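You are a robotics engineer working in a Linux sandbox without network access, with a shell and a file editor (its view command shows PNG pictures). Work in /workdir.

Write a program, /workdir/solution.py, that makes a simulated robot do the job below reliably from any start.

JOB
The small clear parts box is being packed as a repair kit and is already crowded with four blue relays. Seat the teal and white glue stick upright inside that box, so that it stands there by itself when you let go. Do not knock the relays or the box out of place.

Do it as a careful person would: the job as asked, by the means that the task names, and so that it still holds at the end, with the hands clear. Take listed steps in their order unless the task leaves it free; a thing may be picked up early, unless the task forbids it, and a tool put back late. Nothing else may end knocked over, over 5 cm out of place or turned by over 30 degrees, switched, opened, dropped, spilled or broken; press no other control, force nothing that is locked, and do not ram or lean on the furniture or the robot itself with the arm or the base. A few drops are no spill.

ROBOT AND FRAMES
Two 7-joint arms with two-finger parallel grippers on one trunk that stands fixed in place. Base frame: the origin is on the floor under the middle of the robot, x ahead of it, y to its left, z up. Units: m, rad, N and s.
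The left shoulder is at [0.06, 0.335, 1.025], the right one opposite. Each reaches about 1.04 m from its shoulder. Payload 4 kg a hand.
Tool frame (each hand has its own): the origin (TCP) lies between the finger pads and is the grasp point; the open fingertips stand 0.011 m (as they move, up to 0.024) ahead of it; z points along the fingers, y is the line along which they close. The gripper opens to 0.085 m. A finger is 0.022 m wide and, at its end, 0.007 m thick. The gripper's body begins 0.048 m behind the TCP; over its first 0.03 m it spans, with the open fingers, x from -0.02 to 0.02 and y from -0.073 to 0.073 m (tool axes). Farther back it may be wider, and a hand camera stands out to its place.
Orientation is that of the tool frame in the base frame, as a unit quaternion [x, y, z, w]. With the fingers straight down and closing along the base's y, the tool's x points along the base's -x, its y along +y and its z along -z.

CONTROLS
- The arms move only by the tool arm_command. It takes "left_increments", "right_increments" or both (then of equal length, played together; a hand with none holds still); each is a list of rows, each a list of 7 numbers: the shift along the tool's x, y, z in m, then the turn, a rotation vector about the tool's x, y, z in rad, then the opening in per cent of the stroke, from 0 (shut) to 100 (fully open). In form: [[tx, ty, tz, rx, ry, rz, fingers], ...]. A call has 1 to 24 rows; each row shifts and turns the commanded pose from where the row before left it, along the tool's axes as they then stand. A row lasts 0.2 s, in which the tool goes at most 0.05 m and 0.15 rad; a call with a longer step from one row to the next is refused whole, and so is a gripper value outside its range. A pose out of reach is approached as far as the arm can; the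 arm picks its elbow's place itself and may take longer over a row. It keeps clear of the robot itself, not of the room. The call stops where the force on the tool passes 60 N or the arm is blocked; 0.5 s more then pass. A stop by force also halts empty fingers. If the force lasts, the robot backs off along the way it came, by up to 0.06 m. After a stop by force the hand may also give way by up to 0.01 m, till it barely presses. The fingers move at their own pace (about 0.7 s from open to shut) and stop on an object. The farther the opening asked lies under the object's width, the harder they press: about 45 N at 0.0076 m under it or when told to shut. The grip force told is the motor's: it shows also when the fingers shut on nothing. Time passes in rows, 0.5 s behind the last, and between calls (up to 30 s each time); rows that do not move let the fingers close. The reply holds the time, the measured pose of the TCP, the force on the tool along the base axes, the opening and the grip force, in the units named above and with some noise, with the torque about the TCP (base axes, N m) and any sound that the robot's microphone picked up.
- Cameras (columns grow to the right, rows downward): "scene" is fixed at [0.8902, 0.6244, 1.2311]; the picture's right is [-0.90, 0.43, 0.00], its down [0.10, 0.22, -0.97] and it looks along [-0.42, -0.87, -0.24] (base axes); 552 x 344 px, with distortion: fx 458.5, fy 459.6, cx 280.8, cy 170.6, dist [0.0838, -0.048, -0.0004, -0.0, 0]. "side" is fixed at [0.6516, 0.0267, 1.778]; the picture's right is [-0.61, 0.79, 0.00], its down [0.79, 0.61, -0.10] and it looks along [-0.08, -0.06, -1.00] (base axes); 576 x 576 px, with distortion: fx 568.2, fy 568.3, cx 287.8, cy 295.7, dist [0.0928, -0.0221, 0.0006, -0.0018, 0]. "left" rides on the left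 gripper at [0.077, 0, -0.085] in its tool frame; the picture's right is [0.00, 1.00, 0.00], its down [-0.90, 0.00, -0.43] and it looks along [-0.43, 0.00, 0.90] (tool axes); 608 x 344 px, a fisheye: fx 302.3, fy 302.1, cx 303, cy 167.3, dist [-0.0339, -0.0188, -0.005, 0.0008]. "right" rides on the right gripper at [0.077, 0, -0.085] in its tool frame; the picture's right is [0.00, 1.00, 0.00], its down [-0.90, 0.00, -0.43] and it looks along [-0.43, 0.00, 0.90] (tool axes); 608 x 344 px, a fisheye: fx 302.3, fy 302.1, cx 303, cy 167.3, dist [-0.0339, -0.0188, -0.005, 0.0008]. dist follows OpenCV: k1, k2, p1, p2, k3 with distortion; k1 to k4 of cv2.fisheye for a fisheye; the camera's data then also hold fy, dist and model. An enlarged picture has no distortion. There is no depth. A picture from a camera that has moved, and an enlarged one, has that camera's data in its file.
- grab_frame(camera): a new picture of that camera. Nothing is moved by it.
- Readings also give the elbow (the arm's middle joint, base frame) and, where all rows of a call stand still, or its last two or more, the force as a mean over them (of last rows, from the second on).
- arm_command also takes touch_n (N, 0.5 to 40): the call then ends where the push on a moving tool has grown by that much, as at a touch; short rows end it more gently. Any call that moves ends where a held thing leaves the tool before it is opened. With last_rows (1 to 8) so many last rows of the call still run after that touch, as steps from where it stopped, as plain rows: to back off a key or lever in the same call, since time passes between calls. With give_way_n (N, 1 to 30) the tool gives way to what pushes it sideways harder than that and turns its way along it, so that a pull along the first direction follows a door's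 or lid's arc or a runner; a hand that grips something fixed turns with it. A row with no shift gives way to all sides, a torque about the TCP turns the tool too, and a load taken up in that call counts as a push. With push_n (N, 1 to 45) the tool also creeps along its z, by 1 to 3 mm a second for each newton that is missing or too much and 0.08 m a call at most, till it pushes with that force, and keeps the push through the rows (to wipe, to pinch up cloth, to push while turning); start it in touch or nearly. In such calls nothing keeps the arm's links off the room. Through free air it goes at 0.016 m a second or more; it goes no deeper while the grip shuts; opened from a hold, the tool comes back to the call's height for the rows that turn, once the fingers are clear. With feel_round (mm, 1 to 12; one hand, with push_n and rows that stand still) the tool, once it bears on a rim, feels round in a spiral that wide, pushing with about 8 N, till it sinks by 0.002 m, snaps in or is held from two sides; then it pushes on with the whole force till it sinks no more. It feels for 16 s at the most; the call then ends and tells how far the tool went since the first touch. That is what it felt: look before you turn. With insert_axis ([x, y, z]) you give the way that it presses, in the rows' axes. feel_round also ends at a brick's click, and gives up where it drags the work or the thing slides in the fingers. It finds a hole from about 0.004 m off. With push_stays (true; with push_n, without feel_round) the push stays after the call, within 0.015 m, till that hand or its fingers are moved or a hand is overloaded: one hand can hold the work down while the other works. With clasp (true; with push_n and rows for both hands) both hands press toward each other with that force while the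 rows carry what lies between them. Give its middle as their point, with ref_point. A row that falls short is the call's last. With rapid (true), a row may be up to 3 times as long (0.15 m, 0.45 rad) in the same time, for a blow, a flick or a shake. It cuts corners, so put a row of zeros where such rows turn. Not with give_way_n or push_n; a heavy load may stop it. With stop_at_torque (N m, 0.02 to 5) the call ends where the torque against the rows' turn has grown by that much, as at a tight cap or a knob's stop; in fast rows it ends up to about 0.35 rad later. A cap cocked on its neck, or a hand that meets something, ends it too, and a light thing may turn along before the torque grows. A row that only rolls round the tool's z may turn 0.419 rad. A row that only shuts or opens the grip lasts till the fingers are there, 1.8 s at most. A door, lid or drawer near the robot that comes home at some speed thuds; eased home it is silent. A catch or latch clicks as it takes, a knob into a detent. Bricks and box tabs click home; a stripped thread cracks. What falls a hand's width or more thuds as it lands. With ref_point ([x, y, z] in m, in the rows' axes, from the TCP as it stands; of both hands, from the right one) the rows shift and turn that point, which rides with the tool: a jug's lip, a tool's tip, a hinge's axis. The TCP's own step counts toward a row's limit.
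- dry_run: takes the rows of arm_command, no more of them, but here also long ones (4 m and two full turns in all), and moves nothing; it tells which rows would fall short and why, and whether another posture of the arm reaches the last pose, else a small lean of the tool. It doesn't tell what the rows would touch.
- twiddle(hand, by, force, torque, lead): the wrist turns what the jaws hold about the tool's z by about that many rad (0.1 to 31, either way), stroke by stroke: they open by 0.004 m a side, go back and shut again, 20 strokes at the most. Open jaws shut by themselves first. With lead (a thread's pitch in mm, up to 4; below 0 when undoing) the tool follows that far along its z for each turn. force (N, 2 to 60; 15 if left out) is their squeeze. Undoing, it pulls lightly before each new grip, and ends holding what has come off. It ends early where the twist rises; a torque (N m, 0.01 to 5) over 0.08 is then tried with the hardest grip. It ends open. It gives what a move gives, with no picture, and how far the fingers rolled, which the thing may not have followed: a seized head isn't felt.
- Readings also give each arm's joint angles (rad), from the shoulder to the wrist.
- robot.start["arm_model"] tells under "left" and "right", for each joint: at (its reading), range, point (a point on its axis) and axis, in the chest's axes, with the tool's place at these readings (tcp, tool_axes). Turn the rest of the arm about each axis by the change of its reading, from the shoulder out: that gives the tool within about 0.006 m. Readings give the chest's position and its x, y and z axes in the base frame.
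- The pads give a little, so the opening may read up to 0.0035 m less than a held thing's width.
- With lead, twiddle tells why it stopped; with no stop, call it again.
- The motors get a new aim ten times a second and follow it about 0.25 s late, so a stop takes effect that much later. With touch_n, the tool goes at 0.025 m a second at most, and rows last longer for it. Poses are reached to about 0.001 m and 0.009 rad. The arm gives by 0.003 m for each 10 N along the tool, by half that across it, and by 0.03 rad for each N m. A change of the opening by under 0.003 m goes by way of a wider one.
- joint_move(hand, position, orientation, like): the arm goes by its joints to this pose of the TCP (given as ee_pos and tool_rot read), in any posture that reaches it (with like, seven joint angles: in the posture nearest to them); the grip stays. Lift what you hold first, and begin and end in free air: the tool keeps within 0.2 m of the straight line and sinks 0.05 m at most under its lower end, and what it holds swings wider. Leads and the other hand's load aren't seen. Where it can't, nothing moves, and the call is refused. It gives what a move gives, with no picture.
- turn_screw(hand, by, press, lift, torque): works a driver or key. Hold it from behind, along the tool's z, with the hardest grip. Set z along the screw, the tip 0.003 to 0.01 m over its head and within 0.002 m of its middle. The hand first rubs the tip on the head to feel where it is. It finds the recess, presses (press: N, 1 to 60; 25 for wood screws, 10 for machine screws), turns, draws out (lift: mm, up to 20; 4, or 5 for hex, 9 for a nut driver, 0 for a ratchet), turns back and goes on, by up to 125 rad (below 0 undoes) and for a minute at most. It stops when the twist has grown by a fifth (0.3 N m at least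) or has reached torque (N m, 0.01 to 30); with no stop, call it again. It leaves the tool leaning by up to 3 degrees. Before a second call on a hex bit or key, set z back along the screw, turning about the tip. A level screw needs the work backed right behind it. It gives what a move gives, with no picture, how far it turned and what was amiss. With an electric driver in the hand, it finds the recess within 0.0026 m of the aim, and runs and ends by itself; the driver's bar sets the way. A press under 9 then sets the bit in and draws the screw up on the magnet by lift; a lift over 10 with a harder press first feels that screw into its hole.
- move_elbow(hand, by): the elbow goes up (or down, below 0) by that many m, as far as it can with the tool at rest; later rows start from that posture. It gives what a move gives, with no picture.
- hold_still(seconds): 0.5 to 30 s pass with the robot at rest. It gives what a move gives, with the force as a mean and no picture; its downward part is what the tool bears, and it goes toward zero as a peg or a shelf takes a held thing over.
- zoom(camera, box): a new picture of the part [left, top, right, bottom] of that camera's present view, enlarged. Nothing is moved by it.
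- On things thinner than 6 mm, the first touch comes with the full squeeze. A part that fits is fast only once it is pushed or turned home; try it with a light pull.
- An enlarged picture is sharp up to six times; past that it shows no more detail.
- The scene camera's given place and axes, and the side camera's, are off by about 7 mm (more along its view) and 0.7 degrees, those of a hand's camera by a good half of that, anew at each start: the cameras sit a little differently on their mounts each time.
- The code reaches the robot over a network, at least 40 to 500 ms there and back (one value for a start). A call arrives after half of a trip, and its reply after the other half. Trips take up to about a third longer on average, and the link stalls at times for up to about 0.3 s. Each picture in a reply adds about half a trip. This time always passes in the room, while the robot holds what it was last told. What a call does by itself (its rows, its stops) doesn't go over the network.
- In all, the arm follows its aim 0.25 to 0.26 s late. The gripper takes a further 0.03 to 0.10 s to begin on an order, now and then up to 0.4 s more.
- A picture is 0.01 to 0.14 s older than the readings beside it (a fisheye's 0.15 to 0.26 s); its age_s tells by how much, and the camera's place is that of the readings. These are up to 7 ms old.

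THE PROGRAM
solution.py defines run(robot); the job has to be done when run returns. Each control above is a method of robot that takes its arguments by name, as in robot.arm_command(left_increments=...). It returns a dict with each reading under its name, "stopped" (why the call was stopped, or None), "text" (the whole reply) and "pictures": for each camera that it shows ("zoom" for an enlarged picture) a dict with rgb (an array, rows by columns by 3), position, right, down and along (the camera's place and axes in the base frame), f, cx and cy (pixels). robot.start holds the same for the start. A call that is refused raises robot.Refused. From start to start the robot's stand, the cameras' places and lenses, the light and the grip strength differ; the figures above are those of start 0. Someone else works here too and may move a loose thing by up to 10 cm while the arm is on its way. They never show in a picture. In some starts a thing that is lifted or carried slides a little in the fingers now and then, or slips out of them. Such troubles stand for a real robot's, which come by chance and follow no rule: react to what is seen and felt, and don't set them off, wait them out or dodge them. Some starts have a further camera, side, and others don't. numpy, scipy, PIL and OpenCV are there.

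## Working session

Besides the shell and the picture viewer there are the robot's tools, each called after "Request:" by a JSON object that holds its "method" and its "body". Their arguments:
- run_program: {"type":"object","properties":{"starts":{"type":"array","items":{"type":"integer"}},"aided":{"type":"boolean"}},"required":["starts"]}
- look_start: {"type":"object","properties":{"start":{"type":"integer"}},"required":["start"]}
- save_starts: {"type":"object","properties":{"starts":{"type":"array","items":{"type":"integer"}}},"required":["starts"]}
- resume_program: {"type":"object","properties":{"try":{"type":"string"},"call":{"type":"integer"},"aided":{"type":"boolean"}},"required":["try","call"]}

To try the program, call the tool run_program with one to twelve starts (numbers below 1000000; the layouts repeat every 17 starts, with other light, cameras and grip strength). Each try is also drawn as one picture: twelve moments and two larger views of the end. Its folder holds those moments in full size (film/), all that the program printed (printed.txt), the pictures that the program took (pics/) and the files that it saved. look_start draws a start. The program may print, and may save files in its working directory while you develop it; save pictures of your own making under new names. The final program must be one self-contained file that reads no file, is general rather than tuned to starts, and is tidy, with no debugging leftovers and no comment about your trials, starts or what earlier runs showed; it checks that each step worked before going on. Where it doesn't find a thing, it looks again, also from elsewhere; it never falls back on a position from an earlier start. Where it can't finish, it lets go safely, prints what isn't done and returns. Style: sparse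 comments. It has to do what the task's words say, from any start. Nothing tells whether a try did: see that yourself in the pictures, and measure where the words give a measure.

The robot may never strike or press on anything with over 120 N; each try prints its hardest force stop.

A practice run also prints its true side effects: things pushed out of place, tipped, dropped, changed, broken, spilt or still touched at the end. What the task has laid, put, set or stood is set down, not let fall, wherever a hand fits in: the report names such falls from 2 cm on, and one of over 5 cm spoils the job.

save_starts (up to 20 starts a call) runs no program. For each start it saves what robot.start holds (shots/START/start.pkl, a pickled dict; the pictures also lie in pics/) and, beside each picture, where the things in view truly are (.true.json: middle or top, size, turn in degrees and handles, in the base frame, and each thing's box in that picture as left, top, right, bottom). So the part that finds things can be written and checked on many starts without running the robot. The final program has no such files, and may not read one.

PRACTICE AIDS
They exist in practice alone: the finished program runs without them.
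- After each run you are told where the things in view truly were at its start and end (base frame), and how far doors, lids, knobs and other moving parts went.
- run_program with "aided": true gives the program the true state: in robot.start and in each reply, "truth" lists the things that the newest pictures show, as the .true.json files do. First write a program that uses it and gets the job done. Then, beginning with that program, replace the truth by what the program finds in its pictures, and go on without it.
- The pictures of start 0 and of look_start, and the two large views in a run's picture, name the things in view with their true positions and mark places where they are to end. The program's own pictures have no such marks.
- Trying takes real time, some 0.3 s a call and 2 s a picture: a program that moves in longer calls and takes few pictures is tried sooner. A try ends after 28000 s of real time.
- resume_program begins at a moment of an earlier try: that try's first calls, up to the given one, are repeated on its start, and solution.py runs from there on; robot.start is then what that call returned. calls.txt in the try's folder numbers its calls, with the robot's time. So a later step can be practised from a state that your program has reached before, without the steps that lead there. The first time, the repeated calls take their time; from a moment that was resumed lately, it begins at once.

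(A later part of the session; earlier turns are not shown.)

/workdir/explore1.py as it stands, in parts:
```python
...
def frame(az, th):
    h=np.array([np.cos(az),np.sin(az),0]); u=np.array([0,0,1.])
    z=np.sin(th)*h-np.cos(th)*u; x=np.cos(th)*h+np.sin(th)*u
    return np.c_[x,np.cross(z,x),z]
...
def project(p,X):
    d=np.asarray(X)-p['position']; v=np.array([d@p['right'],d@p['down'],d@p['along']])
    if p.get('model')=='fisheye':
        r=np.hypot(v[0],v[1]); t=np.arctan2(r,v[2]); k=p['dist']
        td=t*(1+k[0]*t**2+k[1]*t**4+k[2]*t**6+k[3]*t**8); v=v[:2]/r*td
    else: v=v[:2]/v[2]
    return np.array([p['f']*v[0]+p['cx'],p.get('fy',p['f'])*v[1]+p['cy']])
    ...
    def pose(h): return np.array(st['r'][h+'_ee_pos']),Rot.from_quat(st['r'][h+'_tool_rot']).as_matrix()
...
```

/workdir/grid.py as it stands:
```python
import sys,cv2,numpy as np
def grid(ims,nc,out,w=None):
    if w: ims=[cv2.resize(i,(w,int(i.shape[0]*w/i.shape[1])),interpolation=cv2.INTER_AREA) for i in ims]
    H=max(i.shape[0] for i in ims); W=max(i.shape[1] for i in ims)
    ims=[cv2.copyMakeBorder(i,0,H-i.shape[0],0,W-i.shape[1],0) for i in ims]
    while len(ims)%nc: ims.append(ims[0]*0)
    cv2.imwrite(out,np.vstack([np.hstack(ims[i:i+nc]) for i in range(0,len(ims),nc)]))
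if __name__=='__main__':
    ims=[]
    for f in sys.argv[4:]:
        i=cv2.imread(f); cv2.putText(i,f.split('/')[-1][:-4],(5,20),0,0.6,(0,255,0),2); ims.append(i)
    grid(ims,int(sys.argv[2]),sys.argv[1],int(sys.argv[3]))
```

```bash
cd /workdir; cat > col.py <<'E'
import pickle,cv2,numpy as np
from grid import grid
log=pickle.load(open('runs/002_start1/log.pkl','rb'))
Z=[r['pictures']['zoom']['rgb'] for n,k,r in log if n=='zoom']
ims=[]
for rgb in [Z[4],Z[5],Z[9],Z[10]]:
    f=cv2.GaussianBlur(rgb.astype(np.float32),(0,0),0.8)+12
    L=np.log(f); lb=L[...,2]-L[...,0]; lg=L[...,1]-L[...,0]
    print(np.median(lb),np.median(lg))
    ims+=[rgb[:,:,::-1].copy(),cv2.applyColorMap(np.clip((lb+.5)*127,0,255).astype(np.uint8),cv2.COLORMAP_TURBO),cv2.applyColorMap(np.clip((lg+.5)*127,0,255).astype(np.uint8),cv2.COLORMAP_TURBO),cv2.applyColorMap(np.clip((lb-lg+.5)*127,0,255).astype(np.uint8),cv2.COLORMAP_TURBO)]
grid(ims,4,'pics/a.jpg',400)
for s in range(17):
    d=pickle.load(open(f'shots/{s}/start.pkl','rb'))
    import json
    out=[]
    for c in('scene','side'):
        rgb=d['pictures'][c]['rgb']; f=rgb.astype(np.float32)+12; L=np.log(f); lb=L[...,2]-L[...,0]; lg=L[...,1]-L[...,0]
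        T={t['name']:t for t in json.load(open(f'shots/{s}/pics/000_{c}.true.json'))['things']}
        o=f'{c} med {np.median(lg):.2f} {np.median(lb):.2f}'
        for n,sc in(('glue stick',lg),('clear parts box',lb)):
            if n in T:
                l,t,r,b=T[n]['box']; v=sc[t:b,l:r]; m=v>np.percentile(v,92)
                o+=f' | {n[:5]} {np.median(lg[t:b,l:r][m]):.2f} {np.median(lb[t:b,l:r][m]):.2f}'
        out.append(o)
    print(s,'   '.join(out))
E
python3 col.py
```

```text
-0.22784519 -0.08566904
-0.23069906 -0.0858593
-0.19833958 -0.079555035
-0.20327735 -0.06993139
0 scene med -0.09 -0.23 | glue  0.54 0.43 | clear 0.03 0.16   side med -0.10 -0.25 | glue  0.61 0.53 | clear 0.39 0.84
1 scene med -0.08 -0.21 | glue  0.56 0.44 | clear 0.00 0.09   side med -0.08 -0.22 | glue  0.62 0.56 | clear 0.37 0.83
2 scene med -0.12 -0.29 | glue  0.59 0.48 | clear 0.00 0.11   side med -0.10 -0.25 | glue  0.59 0.50 | clear 0.32 0.75
3 scene med -0.06 -0.17 | glue  0.60 0.53 | clear 0.08 0.31   side med -0.07 -0.19 | glue  0.63 0.60 | clear 0.42 0.94
4 scene med -0.09 -0.25 | glue  0.55 0.41 | clear 0.05 0.21   side med -0.09 -0.23 | glue  0.64 0.57 | clear 0.32 0.74
5 scene med -0.09 -0.28 | glue  0.62 0.52 | clear 0.10 0.31   side med -0.16 -0.35 | glue  0.55 0.41 | clear 0.31 0.72
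6 scene med -0.08 -0.20 | glue  0.57 0.45 | clear 0.01 0.12   side med -0.08 -0.21 | glue  0.59 0.54 | clear 0.32 0.77
7 scene med -0.13 -0.28 | glue  0.56 0.50 | clear 0.10 0.40   side med -0.10 -0.21 | glue  0.61 0.58 | clear 0.32 0.79
8 scene med -0.16 -0.36 | glue  0.50 0.32 | clear -0.03 0.07   side med -0.12 -0.28 | glue  0.58 0.49 | clear 0.32 0.74
9 scene med -0.12 -0.28 | glue  0.52 0.38 | clear 0.02 0.17   side med -0.09 -0.22 | glue  0.61 0.54 | clear 0.37 0.85
10 scene med -0.03 -0.16 | glue  0.60 0.49 | clear 0.05 0.11   side med -0.06 -0.19 | glue  0.65 0.61 | clear 0.36 0.83
11 scene med -0.12 -0.27 | glue  0.56 0.45 | clear 0.04 0.22   side med -0.11 -0.26 | glue  0.61 0.54 | clear 0.38 0.87
12 scene med -0.13 -0.29 | glue  0.58 0.49 | clear -0.04 0.08   side med -0.09 -0.20 | glue  0.62 0.59 | clear 0.41 0.93
13 scene med -0.11 -0.29 | glue  0.61 0.52 | clear -0.02 0.05   side med -0.09 -0.22 | glue  0.62 0.55 | clear 0.41 0.91
14 scene med -0.12 -0.26 | glue  0.61 0.55 | clear -0.04 0.03   side med -0.14 -0.27 | glue  0.57 0.51 | clear 0.31 0.78
15 scene med -0.09 -0.25 | glue  0.64 0.57 | clear 0.07 0.28   side med -0.10 -0.25 | glue  0.61 0.53 | clear 0.35 0.79
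16 scene med -0.10 -0.26 | glue  0.62 0.53 | clear 0.03 0.19   side med -0.11 -0.25 | glue  0.61 0.53 | clear 0.41 0.88
```

View /workdir/pics/a.jpg

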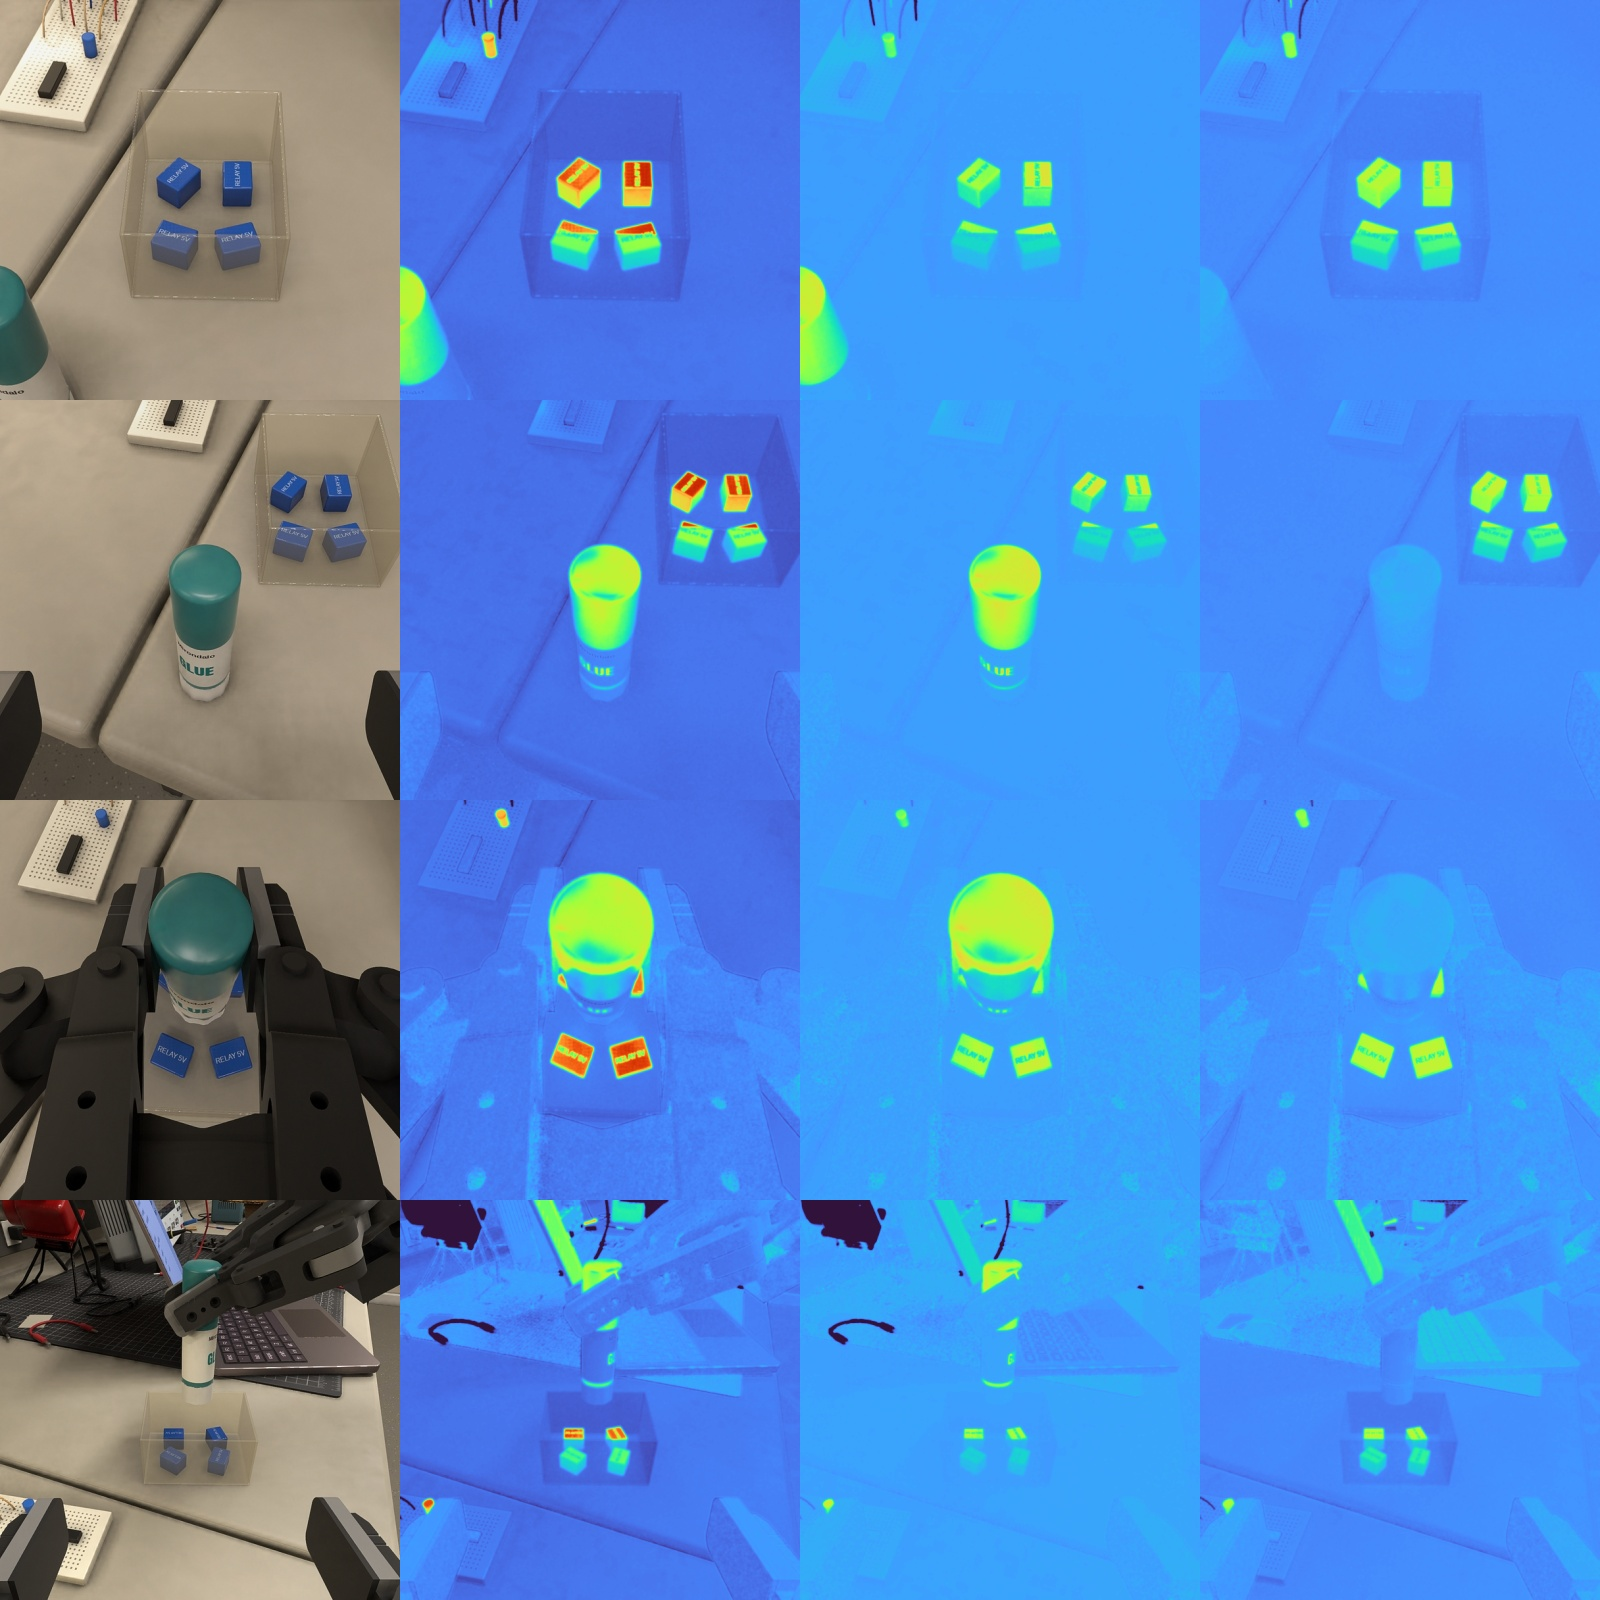

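```bash
cd /workdir; cat > vision.py <<'E'
import itertools

import cv2
import numpy as np
from scipy.optimize import least_squares
from scipy.spatial.transform import Rotation

UP = np.array([0.0, 0.0, 1.0])

RELAY = np.array([0.019, 0.015, 0.015])
RELAY_BEVEL = 0.0007
BOX_HEIGHT, BOX_FLOOR = 0.05, 0.002
STICK_LENGTH, STICK_RADIUS = 0.097, 0.012
CAP_LENGTH, CAP_RADIUS, CAP_BEVEL = 0.034, 0.0123, 0.003
RING = (0.011, 0.014)


def unit(v):
    return v / np.linalg.norm(v, axis=-1, keepdims=True)


def turn(vector):
    return Rotation.from_rotvec(vector).as_matrix()


def across(axis):
    first = unit(np.cross(axis, np.eye(3)[np.argmin(np.abs(axis))]))
    return first, np.cross(axis, first)


class View:
    """A picture with its camera's pose. Image points are kept as x/z and y/z."""

    def __init__(self, picture, camera):
        self.picture, self.camera = picture, camera
        self.given_origin = np.array(picture["position"], float)
        self.given_axes = np.array([picture[k] for k in ("right", "down", "along")], float).T
        self.origin, self.axes = self.given_origin, self.given_axes
        self.focal = np.array([picture["f"], picture.get("fy", picture["f"])])
        self.centre = np.array([picture["cx"], picture["cy"]])
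        self.rgb = cv2.GaussianBlur(picture["rgb"].astype(np.float32), (0, 0), 0.7)
        self.found = {}

    def correct(self, mount):
        self.origin = self.given_origin + self.given_axes @ mount[:3]
        self.axes = self.given_axes @ turn(mount[3:])
        return self

    def project(self, points):
        local = (points - self.origin) @ self.axes
        return local[..., :2] / np.maximum(local[..., 2:], 1e-3)

    def depth(self, point):
        return (point - self.origin) @ self.axes[:, 2]

    def ray(self, point):
        return unit(self.axes @ np.append(point, 1.0))

    def undistort(self, pixels):
        points = (pixels - self.centre) / self.focal
        if self.picture.get("dist") is None:
            return points
        module = cv2.fisheye if self.picture.get("model") == "fisheye" else cv2
        dist = np.array(self.picture["dist"], float)
        return module.undistortPoints(points.reshape(-1, 1, 2), np.eye(3), dist).reshape(-1, 2)

    def mask(self, colour):
        red, green, blue = np.log(self.rgb + 12).transpose(2, 0, 1)
        bright = self.rgb.max(axis=2) > 25
        greenness, blueness = green - red, blue - green
        greenness -= np.clip(np.median(greenness), -0.2, 0.05)
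        blueness -= np.clip(np.median(blueness), -0.25, 0.05)
        if colour == "blue":
            return bright & (blueness > 0.22) & (greenness > 0.05)
        return bright & (greenness > 0.24) & (blueness < 0.4 * greenness + 0.1) & (blueness > -0.15)

    def blobs(self, colour):
        if colour not in self.found:
            contours, _ = cv2.findContours(self.mask(colour).astype(np.uint8),
                                           cv2.RETR_EXTERNAL, cv2.CHAIN_APPROX_NONE)
            self.found[colour] = [Blob(self, c[:, 0]) for c in contours if cv2.contourArea(c) >= 8]
        return self.found[colour]

    def sharpen(self, contour):
        """Moves contour pixels to the steepest colour step nearby; drops those at the frame."""
        tangent = (np.roll(contour, -3, 0) - np.roll(contour, 3, 0)).astype(float)
        normal = unit(tangent[:, ::-1] * [-1, 1] + 1e-6)
        steps = np.arange(-3.5, 4.1, 0.5)
        probes = (contour[:, None] + normal[:, None] * steps[:, None]).astype(np.float32)
        profile = cv2.remap(self.rgb, probes[..., 0], probes[..., 1], cv2.INTER_LINEAR,
                            borderMode=cv2.BORDER_REPLICATE)
        slope = np.linalg.norm(profile[:, 2:] - profile[:, :-2], axis=2)
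        weight = np.maximum(slope - 0.7 * slope.max(axis=1, keepdims=True), 1e-6)
        points = contour + normal * (weight @ steps[1:-1] / weight.sum(axis=1))[:, None]
        size = np.array(self.rgb.shape[1::-1])
        return points[((contour > 2) & (contour < size - 3)).all(axis=1)]


class Blob:
    def __init__(self, view, contour):
        self.view, self.contour = view, contour
        hull = view.undistort(cv2.convexHull(contour)[:, 0].astype(float))
        moments = cv2.moments((1000 * hull).astype(np.float32))
        self.middle = np.array([moments["m10"], moments["m01"]]) / max(moments["m00"], 1e-9) / 1000
        self.size = np.sqrt(moments["m00"] / (1 + self.middle @ self.middle) ** 1.5) / 1000

    def miss(self, point):
        return np.linalg.norm(np.cross(self.view.ray(self.middle), point - self.view.origin))

    def width(self, point):
        return self.size * np.linalg.norm(point - self.view.origin)

    def edge(self):
        return self.view.undistort(self.view.sharpen(self.contour))


def signed_distance(points, polygon):
    side = np.roll(polygon, -1, 0) - polygon
    dx, dy = points[:, :1] - polygon[:, 0], points[:, 1:] - polygon[:, 1]
    along = np.clip((dx * side[:, 0] + dy * side[:, 1]) / ((side ** 2).sum(axis=1) + 1e-18), 0, 1)
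    distance = np.sqrt(((dx - along * side[:, 0]) ** 2 + (dy - along * side[:, 1]) ** 2).min(axis=1))
    crossing = ((dy >= 0) != (dy >= side[:, 1])) & ((dx * side[:, 1] < dy * side[:, 0]) == (side[:, 1] > 0))
    return np.where(crossing.sum(axis=1) % 2, -distance, distance)


def hull(points):
    return points[cv2.convexHull(points.astype(np.float32), returnPoints=False)[:, 0]]


def relay_distance(view, points, relay):
    """Metres from image points to the outline of a relay (x, y, z, yaw)."""
    corners = np.array(list(itertools.product((-1, 1), repeat=3))) * (RELAY / 2 - RELAY_BEVEL)
    outline = hull(view.project(relay[:3] + corners @ turn(UP * relay[3]).T))
    return signed_distance(points, outline) * view.depth(relay[:3]) - RELAY_BEVEL


def cap_distance(view, points, top, axis):
    angles = np.linspace(0, 2 * np.pi, 32, endpoint=False)
    circle = np.c_[np.cos(angles), np.sin(angles)] @ np.array(across(axis))
    profile = [(CAP_RADIUS - CAP_BEVEL * (1 - np.cos(a)), CAP_BEVEL * (1 - np.sin(a)))
               for a in np.linspace(0, np.pi / 2, 4)] + [(CAP_RADIUS, CAP_LENGTH)]
    surface = np.vstack([top - axis * drop + radius * circle for radius, drop in profile])
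    return signed_distance(points, hull(view.project(surface))) * view.depth(top)


def ring_distance(view, points, top, axis):
    foot = top - axis * STICK_LENGTH
    sideways = np.cross(axis, view.origin - foot)
    limit = np.arccos(min(1.0, STICK_RADIUS / (np.linalg.norm(sideways) + 1e-9)))
    sideways = unit(sideways)
    angles = np.linspace(-limit, limit, 13)[:, None]
    arc = foot + STICK_RADIUS * (np.cos(angles) * np.cross(sideways, axis) + np.sin(angles) * sideways)
    outline = view.project(np.vstack([arc + axis * RING[0], arc[::-1] + axis * RING[1]]))
    return signed_distance(points, outline) * view.depth(foot)


def soften(distance, scale):
    return np.sign(distance) * np.sqrt(np.log1p((distance / scale) ** 2))
E
cat > geo.py <<'E'
import pickle,vision as V
from vision import *
from grid import grid
log=pickle.load(open('runs/002_start1/log.pkl','rb'))
Z=[View(r['pictures']['zoom'],k['camera']) for n,k,r in log if n=='zoom']
rel=np.array([(0.883,0.016,.8695,-16),(0.893,-0.013,.8695,21),(0.846,0.002,.8695,-90),(0.856,-0.026,.8695,-53)]);rel[:,3]*=np.pi/180
def pts(v,col,X,rad):
    return np.vstack([b.edge()[::2] for b in v.blobs(col) if b.miss(X)<rad]+[np.zeros((0,2))])
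RV=[0,1,2,3,4,5,9]; SV=[5,6]
RP={i:pts(Z[i],'blue',rel[:,:3].mean(0),0.045) for i in RV}
SP={i:pts(Z[i],'teal',np.array([.75,.02,.91]),0.06) for i in SV}
def unpack(p):
    r=rel.copy(); r[:,[0,1,3]]+=p[:12].reshape(4,3)*[1,1,50]; r[:,2]+=p[12]
    V.RELAY=np.array([.019,.015,.015])+p[22:25]; V.RELAY_BEVEL=.0007+p[25]
    V.CAP_LENGTH,V.CAP_RADIUS,V.CAP_BEVEL=np.array([.034,.0123,.003])+p[26:29]; V.RING=np.array([.011,.014])+p[29:31]
    return r,np.array([.75,.02,.957])+p[13:16],p[16:22]*[1,1,1,2,2,2]
def dist(p):
    r,top,m=unpack(p); out={}
    for i in RV:
        v=Z[i].correct(m); out['r',i]=np.min([relay_distance(v,RP[i],q) for q in r],0)
    for i in SV:
        v=Z[i].correct(m); a,b=cap_distance(v,SP[i],top,UP),ring_distance(v,SP[i],top,UP); out['s',i]=np.where(abs(a)<abs(b),a,b)
    return out
p=np.zeros(31)
for sc,free in((.003,22),(.001,22),(.0003,31),(.0002,31)):
    def f(q):
        pp=p.copy(); pp[:free]=q
        return np.r_[soften(np.concatenate(list(dist(pp).values())),sc),pp[16:22]/.004,pp[22:]/.002]
    p[:free]=least_squares(f,p[:free],x_scale=.001,max_nfev=30,diff_step=None).x
    d=dist(p); print(sc,{k:round(np.median(abs(v))*1000,2) for k,v in d.items()})
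r,top,m=unpack(p); print(np.round(r*[1000,1000,1000,57.3],1),top,m,V.RELAY,V.RELAY_BEVEL,V.CAP_LENGTH,V.CAP_RADIUS,V.CAP_BEVEL,V.RING)
ims=[]
for (k,i),dd in d.items():
    v=Z[i]; im=cv2.resize(v.picture['rgb'][:,:,::-1],None,fx=2,fy=2); P=(RP if k=='r' else SP)[i]*v.focal+v.centre
    for q,e in zip(P,dd): cv2.circle(im,tuple(int(x) for x in q*2+.5),1,(0,255,0) if abs(e)<.0003 else (0,0,255) if e>0 else (0,255,255),-1)
    c=np.median(P,0)*2; x,y=np.clip(c-300,0,616).astype(int); ims.append(im[y:y+600,x:x+600])
grid(ims[1:],4,'pics/a.jpg',450)
E
time python3 geo.py
```

```text
0.003 {('r', 0): np.float64(0.39), ('r', 1): np.float64(0.18), ('r', 2): np.float64(0.22), ('r', 3): np.float64(0.28), ('r', 4): np.float64(0.45), ('r', 5): np.float64(0.37), ('r', 9): np.float64(0.39), ('s', 5): np.float64(0.56), ('s', 6): np.float64(0.53)}
0.001 {('r', 0): np.float64(0.25), ('r', 1): np.float64(0.21), ('r', 2): np.float64(0.22), ('r', 3): np.float64(0.25), ('r', 4): np.float64(0.37), ('r', 5): np.float64(0.38), ('r', 9): np.float64(0.37), ('s', 5): np.float64(0.62), ('s', 6): np.float64(0.46)}
0.0003 {('r', 0): np.float64(0.07), ('r', 1): np.float64(0.15), ('r', 2): np.float64(0.19), ('r', 3): np.float64(0.12), ('r', 4): np.float64(0.23), ('r', 5): np.float64(0.24), ('r', 9): np.float64(0.61), ('s', 5): np.float64(0.18), ('s', 6): np.float64(0.57)}
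0.0002 {('r', 0): np.float64(0.06), ('r', 1): np.float64(0.23), ('r', 2): np.float64(0.14), ('r', 3): np.float64(0.09), ('r', 4): np.float64(0.22), ('r', 5): np.float64(0.21), ('r', 9): np.float64(0.75), ('s', 5): np.float64(0.15), ('s', 6): np.float64(0.43)}
[[880.9  15.9 868.5 -15.6]
 [891.4 -12.1 868.5  21.3]
 [843.6   2.  868.5 -89.8]
 [853.9 -25.9 868.5 -52.8]] [0.74738225 0.01885367 0.95680027] [-0.00033147  0.00499639  0.0018326   0.00561147 -0.01042817 -0.00402656] [0.01854402 0.01459623 0.01457378] 0.0006073065438398209 0.03838530240516235 0.012144192634477365 0.005078277931021169 [0.01807811 0.01902141]
real	0m13.397s
user	0m21.273s
sys	0m0.251s
```

View /workdir/pics/a.jpg

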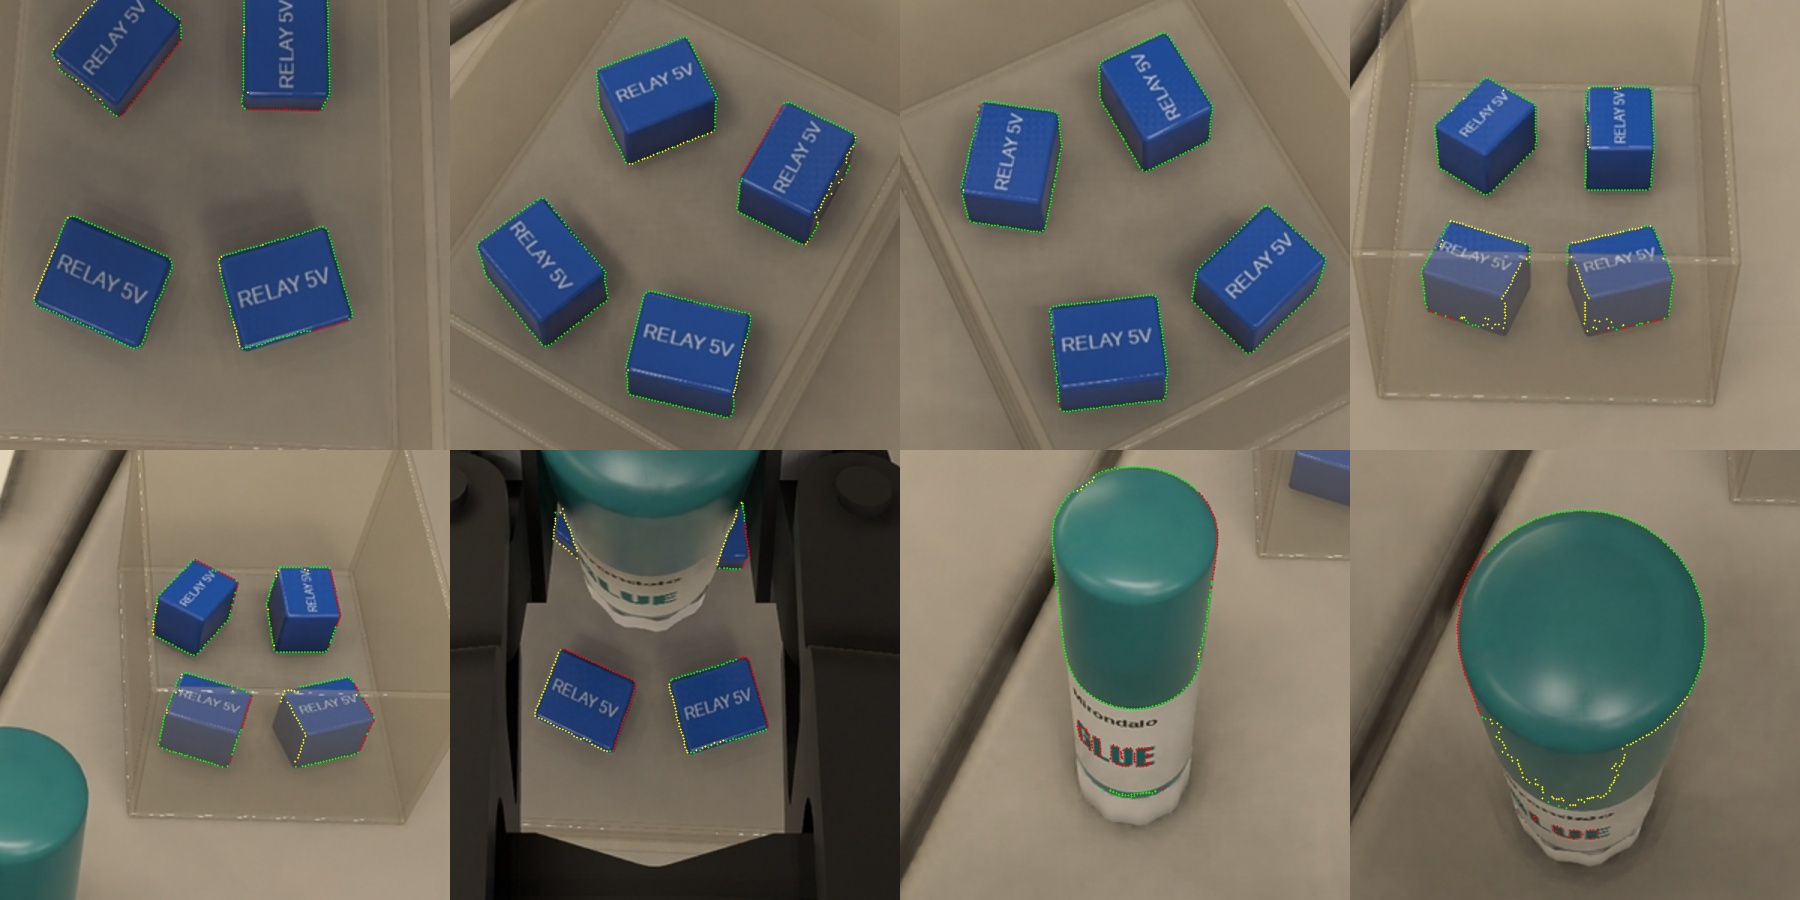

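```bash
cd /workdir; cat > motion.py <<'E'


def posture(heading, lean, roll=0.0):
    """Tool axes: fingers lean from straight down toward the heading, camera on top."""
    ahead = np.array([np.cos(heading), np.sin(heading), 0.0])
    z = np.sin(lean) * ahead - np.cos(lean) * UP
    x = np.cos(lean) * ahead + np.sin(lean) * UP
    return np.c_[x, np.cross(z, x), z] @ turn(UP * roll)


class Hand:
    def __init__(self, robot, name):
        self.robot, self.name = robot, name
        self.side = 1 if name == "left" else -1
        self.shoulder = np.array([0.06, 0.335 * self.side, 1.025])
        self.read(robot.start)
        self.home = self.position
        self.aim, self.opening = (self.position, self.axes), 100.0
        self.lens = robot.start["pictures"][name]
        view = View(self.lens, name)
        self.camera_place = (view.origin - self.position) @ self.axes
        self.camera_axes = self.axes.T @ view.axes
        self.mount = np.zeros(6)

    def read(self, reply):
        self.position = np.array(reply[self.name + "_ee_pos"], float)
        self.axes = Rotation.from_quat(reply[self.name + "_tool_rot"]).as_matrix()
        self.width = reply[self.name + "_grip_width"]

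    def heading(self, point):
        return np.arctan2(*(point - self.shoulder)[1::-1])

    def is_at(self, position, axes):
        return (np.linalg.norm(self.position - position) < 0.005
                and Rotation.from_matrix(self.axes.T @ axes).magnitude() < 0.04)

    def command(self, rows, **options):
        reply = self.robot.arm_command(**{self.name + "_increments": np.array(rows).tolist()}, **options)
        self.read(reply)
        return reply["stopped"]

    def move(self, position, axes=None, step=0.025, **options):
        """Straight move from the last commanded pose; tells why it stopped, if it did."""
        start, start_axes = self.aim
        axes = start_axes if axes is None else axes
        rotation = Rotation.from_matrix(start_axes.T @ axes).as_rotvec()
        count = int(max(np.linalg.norm(position - start) / step, np.linalg.norm(rotation) / 0.12)) + 1
        rows = [[*((position - start) @ start_axes @ turn(rotation * i / count) / count),
                 *(rotation / count), self.opening] for i in range(count)]
        stopped = None
        for i in range(0, count, 24):
            stopped = stopped or self.command(rows[i:i + 24], **options)
        self.settle()
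        reached = not stopped and self.is_at(position, axes)
        self.aim = (position, axes) if reached else (self.position, self.axes)
        return stopped

    def swing(self, position, axes):
        self.read(self.robot.joint_move(hand=self.name, position=position.tolist(),
                                        orientation=Rotation.from_matrix(axes).as_quat().tolist()))
        self.settle()
        self.aim = self.position, self.axes

    def settle(self):
        self.read(self.robot.hold_still(seconds=0.6))

    def grip(self, opening):
        self.opening = float(opening)
        self.command([[0, 0, 0, 0, 0, 0, self.opening]])
        self.settle()

    def look(self, point, radius):
        """Enlarged picture of a ball round the point; None if that is out of view."""
        local = (point - self.position - self.axes @ self.camera_place) @ self.axes @ self.camera_axes
        if local[2] < 0.02:
            return None
        pixel = cv2.fisheye.distortPoints((local[:2] / local[2]).reshape(1, 1, 2), np.eye(3),
                                          np.array(self.lens["dist"], float))[0, 0]
        pixel = pixel * self.lens["f"] + [self.lens["cx"], self.lens["cy"]]
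        half = self.lens["f"] * radius / np.linalg.norm(local)
        size = self.lens["rgb"].shape[1::-1]
        low, high = np.clip([pixel - half, pixel + half], 0, size).astype(int)
        if min(high - low) < 0.7 * half:
            return None
        reply = self.robot.zoom(camera=self.name, box=[*low.tolist(), *high.tolist()])
        return View(reply["pictures"]["zoom"], self.name).correct(self.mount)
E
cat > dev_collect.py <<'E'

import pickle
def run(robot):
    T={t['name']:t for t in robot.start['truth']}
    box=np.array(T['clear parts box']['centre']); box[2]=0.87
    stick=np.array(T['glue stick']['centre'])
    H={n:Hand(robot,n) for n in('right','left')}
    out=[]
    def keep(tag,h,v):
        if v is not None: out.append((tag,h.name,v.picture,h.position,h.axes))
        else: print('no view',tag)
    for h in H.values():
        p=np.array([0.55,0.22*h.side,1.15]); h.swing(p,posture(-0.3*h.side,1.1)); h.ready=h.aim
        print(h.name,h.position-p)
    for h in H.values():
        keep('over',h,View(robot.grab_frame(camera=h.name)['pictures'][h.name],h.name))
    for h in H.values():
        az=h.heading(box)
        for sw,lean,roll,back,up in ((0,0.95,0,0.10,0.32),(0.5,0.9,0.6,0.08,0.27),(0,0.8,0,0.04,0.28),(-0.3,0.9,-0.6,0.08,0.27),(0,1.2,0,0.17,0.25)):
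            a=az-sw*h.side; R=posture(a,lean,roll*h.side)
            cam=box+np.array([-back*np.cos(a),-back*np.sin(a),up]); p=cam-R@h.camera_place
            s=h.move(p,R,step=0.04); print(h.name,s,np.round((h.position-p)*1000,1),np.round(p,3))
            keep('rel',h,h.look(box,0.05))
        keep('stick',h,h.look(stick,0.07))
        h.move(*h.ready,step=0.04)
    h=H['left']; a=-1.25; R=posture(a,1.2); mid=(box+stick)/2
    cam=box+np.array([-0.22*np.cos(a),-0.22*np.sin(a),0.25]); p=cam-R@h.camera_place
    s=h.move(p,R,step=0.04); print(h.name,s,np.round((h.position-p)*1000,1),np.round(p,3))
    keep('rel',h,h.look(box,0.05)); keep('stick',h,h.look(stick,0.07))
    r=H['right']; R=posture(r.heading(box),1.0); g=stick.copy(); g[2]=0.957-0.018
    r.move(g-R[:,2]*0.08,R); keep('stick',r,r.look(stick+[0,0,.01],0.06))
    r.move(g,R,step=0.015); keep('stick',r,r.look(g,0.04)); r.grip(0); print(r.width,r.position)
    keep('held',r,r.look(g,0.03)); keep('held',h,h.look(stick,0.07))
    print(r.move(g+[0,0,0.075],step=0.015)); print(r.width)
    b=np.array([box[0]-0.0018,box[1]+0.002,g[2]+0.075])
    print(r.move(b,step=0.015)); print(r.width,r.position)
    keep('held',r,r.look(b,0.045)); keep('held',h,h.look(b-[0,0,0.03],0.065))
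    b[2]=g[2]+0.022
    print(r.move(b,step=0.01)); print(r.width,r.position)
    keep('held',r,r.look(b,0.045)); keep('held',h,h.look(b-[0,0,0.04],0.075))
    b[2]=g[2]-0.005
    print(r.move(b,step=0.002,touch_n=2)); print(r.width,r.position)
    keep('held',r,r.look(b,0.045)); keep('held',h,h.look(b-[0,0,0.03],0.07))
    r.grip(50); r.move(r.aim[0]-R[:,2]*0.08,step=0.015)
    keep('end',r,r.look(box+[0,0,0.045],0.07)); keep('end',h,h.look(box+[0,0,0.045],0.07))
    pickle.dump((T,out),open('log.pkl','wb'))
E
cat vision.py motion.py dev_collect.py > solution.py
```

```text
(no output)
```

Request:
{"method": "run_program", "body": {"starts": [1,2,3], "aided": true}}

```text
start 1: the program ran to its end; ended at 105 s after 77 calls; force stops 0; side effects: none; picture: runs/004_start1/film.png
truly, at the start (base frame, m): glue stick middle [0.75, 0.02, 0.908], turned -90.0 degrees; clear parts box middle [0.87, -0.005, 0.885], turned -70.0 degrees
truly, at the end (base frame, m): glue stick middle [0.868, -0.002, 0.91], turned -90.0 degrees; clear parts box middle [0.87, -0.005, 0.885], turned -70.0 degrees; blue relay middle [0.846, 0.002, 0.869], turned -90.0 degrees; blue relay middle [0.856, -0.026, 0.869], turned -53.0 degrees; blue relay middle [0.883, 0.016, 0.869], turned -16.0 degrees; blue relay middle [0.893, -0.013, 0.869], turned 21.0 degrees; backtick key middle [0.864, -0.184, 0.876], slid to -0.0 (shut 0.0, open 0.001); esc key middle [0.882, -0.181, 0.876], slid to -0.0 (shut 0.0, open 0.001); tab key middle [0.85, -0.195, 0.876], slid to -0.0 (shut 0.0, open 0.001); caps key middle [0.835, -0.204, 0.876], slid to -0.0 (shut 0.0, open 0.001); fn key middle [0.8, -0.211, 0.876], slid to -0.0 (shut 0.0, open 0.001); 1 key middle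 [0.871, -0.201, 0.876], slid to -0.0 (shut 0.0, open 0.001); left shift key middle [0.821, -0.215, 0.876], slid to -0.0 (shut 0.0, open 0.001); f1 key middle [0.891, -0.203, 0.876], slid to -0.0 (shut 0.0, open 0.001); neighbour's tall red link wire middle [1.002, 0.133, 0.889], turned -80.0 degrees; q key middle [0.859, -0.217, 0.876], slid to -0.0 (shut 0.0, open 0.001)
truly, parts that move: fn key slides from 0 (shut) to 1 (open) mm: -0 at the start, -0 to -0 on the way, -0 at the end; left ctrl key slides from 0 (shut) to 1 (open) mm: -0 at the start, -0 to -0 on the way, -0 at the end; left alt key slides from 0 (shut) to 1 (open) mm: -0 at the start, -0 to -0 on the way, -0 at the end; left shift key slides from 0 (shut) to 1 (open) mm: -0 at the start, -0 to -0 on the way, -0 at the end; menu key slides from 0 (shut) to 1 (open) mm: -0 at the start, -0 to -0 on the way, -0 at the end; z key slides from 0 (shut) to 1 (open) mm: -0 at the start, -0 to -0 on the way, -0 at the end; caps key slides from 0 (shut) to 1 (open) mm: -0 at the start, -0 to -0 on the way, -0 at the end; x key slides from 0 (shut) to 1 (open) mm: -0 at the start, -0 to -0 on the way, -0 at the end
right [ 0.e+00  5.e-04 -1.e-04]
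left [ 0.e+00 -1.e-04 -2.e-04]
right None [0.5 0.3 1.3] [ 0.799 -0.034  1.079]
right None [-37.7  21.8  21.3] [ 0.87  -0.074  1.038]
right None [-0.6 -0.3  0.7] [ 0.839 -0.018  1.036]
right None [-0.4  0.   0.4] [0.813 0.033 1.038]
right None [ 0.3 -0.6 -0.1] [ 0.759 -0.05   1.018]
left None [1.1 1.2 0.7] [0.801 0.025 1.078]
left None [-37.  -18.7  22.3] [0.872 0.063 1.037]
left None [-0.4 -0.5 -0.2] [0.84  0.008 1.035]
left None [-0.5  0.2 -0.1] [ 0.813 -0.043  1.037]
left None [-0.7  0.  -0. ] [0.761 0.041 1.017]
left None [0.1 0.3 1.1] [0.817 0.155 1.017]
0.0243 [0.75   0.0208 0.9391]
None
0.0243
None
0.0243 [ 0.8677 -0.0029  1.0151]
None
0.0243 [ 0.8677 -0.0029  1.0153]
stopped in row 15 (right hand): the force on the tool changed by as much as was asked; the commanded pose now lies on the row's line, as far along as the tool got
0.0243 [ 0.8681 -0.0025  0.9409]

start 2: the program ran to its end; ended at 115 s after 77 calls; force stops 0; side effects: none; picture: runs/004_start2/film.png
truly, at the start (base frame, m): glue stick middle [0.7, 0.02, 0.908], turned -90.0 degrees; clear parts box middle [0.82, -0.005, 0.885], turned -70.0 degrees; fn key middle [0.75, -0.211, 0.876], slid to -0.0 (shut 0.0, open 0.001); left ctrl key middle [0.757, -0.229, 0.876], slid to -0.0 (shut 0.0, open 0.001); left shift key middle [0.771, -0.215, 0.876], slid to -0.0 (shut 0.0, open 0.001); left alt key middle [0.765, -0.246, 0.876], slid to -0.0 (shut 0.0, open 0.001); caps key middle [0.785, -0.204, 0.876], slid to -0.0 (shut 0.0, open 0.001); menu key middle [0.773, -0.266, 0.876], slid to -0.0 (shut 0.0, open 0.001); z key middle [0.783, -0.244, 0.876], slid to -0.0 (shut 0.0, open 0.001); tab key middle [0.8, -0.195, 0.876], slid to -0.0 (shut 0.0, open 0.001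); a key middle [0.795, -0.228, 0.876], slid to -0.0 (shut 0.0, open 0.001); x key middle [0.79, -0.261, 0.876], slid to -0.0 (shut 0.0, open 0.001)
truly, at the end (base frame, m): glue stick middle [0.818, -0.002, 0.91], turned -89.0 degrees; clear parts box middle [0.82, -0.005, 0.885], turned -70.0 degrees; blue relay middle [0.806, -0.026, 0.869], turned -53.0 degrees; blue relay middle [0.796, 0.002, 0.869], turned -90.0 degrees; blue relay middle [0.843, -0.013, 0.869], turned 21.0 degrees; blue relay middle [0.833, 0.015, 0.869], turned -16.0 degrees; backtick key middle [0.814, -0.184, 0.876], slid to -0.0 (shut 0.0, open 0.001); esc key middle [0.832, -0.181, 0.876], slid to -0.0 (shut 0.0, open 0.001); tab key middle [0.8, -0.195, 0.876], slid to -0.0 (shut 0.0, open 0.001); caps key middle [0.785, -0.204, 0.876], slid to -0.0 (shut 0.0, open 0.001); fn key middle [0.75, -0.211, 0.876], slid to -0.0 (shut 0.0, open 0.001); 1 key middle [0.821, -0.201, 0.876], slid to -0.0 (shut 0.0, open 0.001); left shift key middle [0.771, -0.215, 0.876], slid to -0.0 (shut 0.0, open 0.001); f1 key middle [0.841, -0.203, 0.876], slid to -0.0 (shut 0.0, open 0.001); q key middle [0.809, -0.217, 0.876], slid to -0.0 (shut 0.0, open 0.001); neighbour's tall red link wire middle [0.952, 0.133, 0.889], turned -80.0 degrees
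truly, parts that move: fn key slides from 0 (shut) to 1 (open) mm: -0 at the start, -0 to -0 on the way, -0 at the end; left ctrl key slides from 0 (shut) to 1 (open) mm: -0 at the start, -0 to -0 on the way, -0 at the end; left shift key slides from 0 (shut) to 1 (open) mm: -0 at the start, -0 to -0 on the way, -0 at the end; left alt key slides from 0 (shut) to 1 (open) mm: -0 at the start, -0 to -0 on the way, -0 at the end; caps key slides from 0 (shut) to 1 (open) mm: -0 at the start, -0 to -0 on the way, -0 at the end; menu key slides from 0 (shut) to 1 (open) mm: -0 at the start, -0 to -0 on the way, -0 at the end; z key slides from 0 (shut) to 1 (open) mm: -0 at the start, -0 to -0 on the way, -0 at the end; tab key slides from 0 (shut) to 1 (open) mm: -0 at the start, -0 to -0 on the way, -0 at the end
right [-0.0003  0.0002  0.0005]
left [0.0003 0.0002 0.0003]
right None [0.4 0.8 1.3] [ 0.75  -0.035  1.079]
right None [-31.2  16.8  18.8] [ 0.821 -0.074  1.038]
right None [-1.6  0.6 -0.4] [ 0.79  -0.018  1.036]
right None [-1.1  0.7 -0.2] [0.762 0.032 1.038]
right None [ 0.1  1.1 -0.2] [ 0.71  -0.053  1.018]
left None [-0.8 -0.7 -0.6] [0.751 0.025 1.078]
left None [-32.9 -17.4  18.3] [0.822 0.063 1.037]
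left None [-0.2  2.3 -0.4] [0.79  0.008 1.035]
left None [ 1.3  1.3 -1.8] [ 0.763 -0.042  1.037]
left None [ 0.3  1.3 -1.1] [0.712 0.043 1.017]
left None [0.2 0.1 0.5] [0.766 0.155 1.017]
0.0246 [0.6989 0.0205 0.9383]
None
0.0246
None
0.0246 [ 0.8165 -0.0023  1.0137]
None
0.0246 [ 0.8165 -0.0023  1.0137]
stopped in row 14 (right hand): the force on the tool changed by as much as was asked; the commanded pose now lies on the row's line, as far along as the tool got
0.0246 [ 0.8175 -0.002   0.9417]

start 3: the program ran to its end; ended at 111 s after 77 calls; force stops 0; side effects: none; picture: runs/004_start3/film.png
truly, at the start (base frame, m): glue stick middle [0.65, 0.02, 0.908], turned -90.0 degrees; clear parts box middle [0.77, -0.005, 0.885], turned -70.0 degrees; fn key middle [0.7, -0.211, 0.876], slid to -0.0 (shut 0.0, open 0.001); left ctrl key middle [0.707, -0.229, 0.876], slid to -0.0 (shut 0.0, open 0.001); left shift key middle [0.721, -0.215, 0.876], slid to -0.0 (shut 0.0, open 0.001); left alt key middle [0.715, -0.246, 0.876], slid to -0.0 (shut 0.0, open 0.001); caps key middle [0.735, -0.204, 0.876], slid to -0.0 (shut 0.0, open 0.001); menu key middle [0.723, -0.266, 0.876], slid to -0.0 (shut 0.0, open 0.001); z key middle [0.733, -0.244, 0.876], slid to -0.0 (shut 0.0, open 0.001); tab key middle [0.75, -0.195, 0.876], slid to -0.0 (shut 0.0, open 0.001); a key middle [0.745, -0.228, 0.876], slid to -0.0 (shut 0.0, open 0.001); x key middle [0.74, -0.261, 0.876], slid to -0.0 (shut 0.0, open 0.001); s key middle [0.752, -0.245, 0.876], slid to -0.0 (shut 0.0, open 0.001); q key middle [0.759, -0.217, 0.876], slid to -0.0 (shut 0.0, open 0.001); backtick key middle [0.764, -0.184, 0.876], slid to -0.0 (shut 0.0, open 0.001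); c key middle [0.748, -0.278, 0.876], slid to -0.0 (shut 0.0, open 0.001)
truly, at the end (base frame, m): glue stick middle [0.769, -0.004, 0.91], turned -83.0 degrees; clear parts box middle [0.769, -0.005, 0.885], turned -70.0 degrees; blue relay middle [0.756, -0.026, 0.869], turned -53.0 degrees; blue relay middle [0.746, 0.002, 0.869], turned -90.0 degrees; blue relay middle [0.793, -0.013, 0.869], turned 21.0 degrees; blue relay middle [0.783, 0.015, 0.869], turned -16.0 degrees; backtick key middle [0.764, -0.184, 0.876], slid to -0.0 (shut 0.0, open 0.001); esc key middle [0.782, -0.181, 0.876], slid to -0.0 (shut 0.0, open 0.001); tab key middle [0.75, -0.195, 0.876], slid to -0.0 (shut 0.0, open 0.001); caps key middle [0.735, -0.204, 0.876], slid to -0.0 (shut 0.0, open 0.001); fn key middle [0.7, -0.211, 0.876], slid to -0.0 (shut 0.0, open 0.001); 1 key middle [0.771, -0.201, 0.876], slid to -0.0 (shut 0.0, open 0.001); left shift key middle [0.721, -0.215, 0.876], slid to -0.0 (shut 0.0, open 0.001); neighbour's low beige link wire middle [0.885, 0.145, 0.877], turned -80.0 degrees; f1 key middle [0.791, -0.203, 0.876], slid to -0.0 (shut 0.0, open 0.001); q key middle [0.759, -0.217, 0.876], slid to -0.0 (shut 0.0, open 0.001)
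truly, parts that move: fn key slides from 0 (shut) to 1 (open) mm: -0 at the start, -0 to -0 on the way, -0 at the end; left ctrl key slides from 0 (shut) to 1 (open) mm: -0 at the start, -0 to -0 on the way, -0 at the end; left shift key slides from 0 (shut) to 1 (open) mm: -0 at the start, -0 to -0 on the way, -0 at the end; left alt key slides from 0 (shut) to 1 (open) mm: -0 at the start, -0 to -0 on the way, -0 at the end; caps key slides from 0 (shut) to 1 (open) mm: -0 at the start, -0 to -0 on the way, -0 at the end; menu key slides from 0 (shut) to 1 (open) mm: -0 at the start, -0 to -0 on the way, -0 at the end; z key slides from 0 (shut) to 1 (open) mm: -0 at the start, -0 to -0 on the way, -0 at the end; tab key slides from 0 (shut) to 1 (open) mm: -0 at the start, -0 to -0 on the way, -0 at the end
right [-0.0002  0.     -0.0002]
left [0.e+00 1.e-04 0.e+00]
right None [-0.6 -0.2  1.6] [ 0.701 -0.037  1.078]
right None [-0.1  0.1  1.8] [ 0.773 -0.074  1.038]
right None [-0.7  0.9  2.3] [ 0.74  -0.019  1.036]
right None [  5.7 -10.8   0.4] [0.711 0.031 1.038]
right None [-0.   0.1 -0.2] [ 0.662 -0.055  1.017]
left None [-1.   0.6 -0.4] [0.702 0.028 1.078]
left None [-29.3 -14.1  16.3] [0.774 0.063 1.038]
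left None [-0.9 -0.3 -0.7] [0.741 0.009 1.036]
left None [-1.1 -0.2 -0.4] [ 0.711 -0.04   1.038]
left None [-1.  -0.2 -0.7] [0.663 0.046 1.018]
left None [-0.2 -0.2 -0.9] [0.717 0.155 1.018]
0.0245 [0.6498 0.0189 0.9396]
None
0.0245
None
0.0245 [ 0.7687 -0.0041  1.0156]
None
0.0245 [ 0.7686 -0.0041  1.0156]
stopped in row 15 (right hand): the force on the tool changed by as much as was asked; the commanded pose now lies on the row's line, as far along as the tool got
0.0245 [ 0.7687 -0.0043  0.9415]
```

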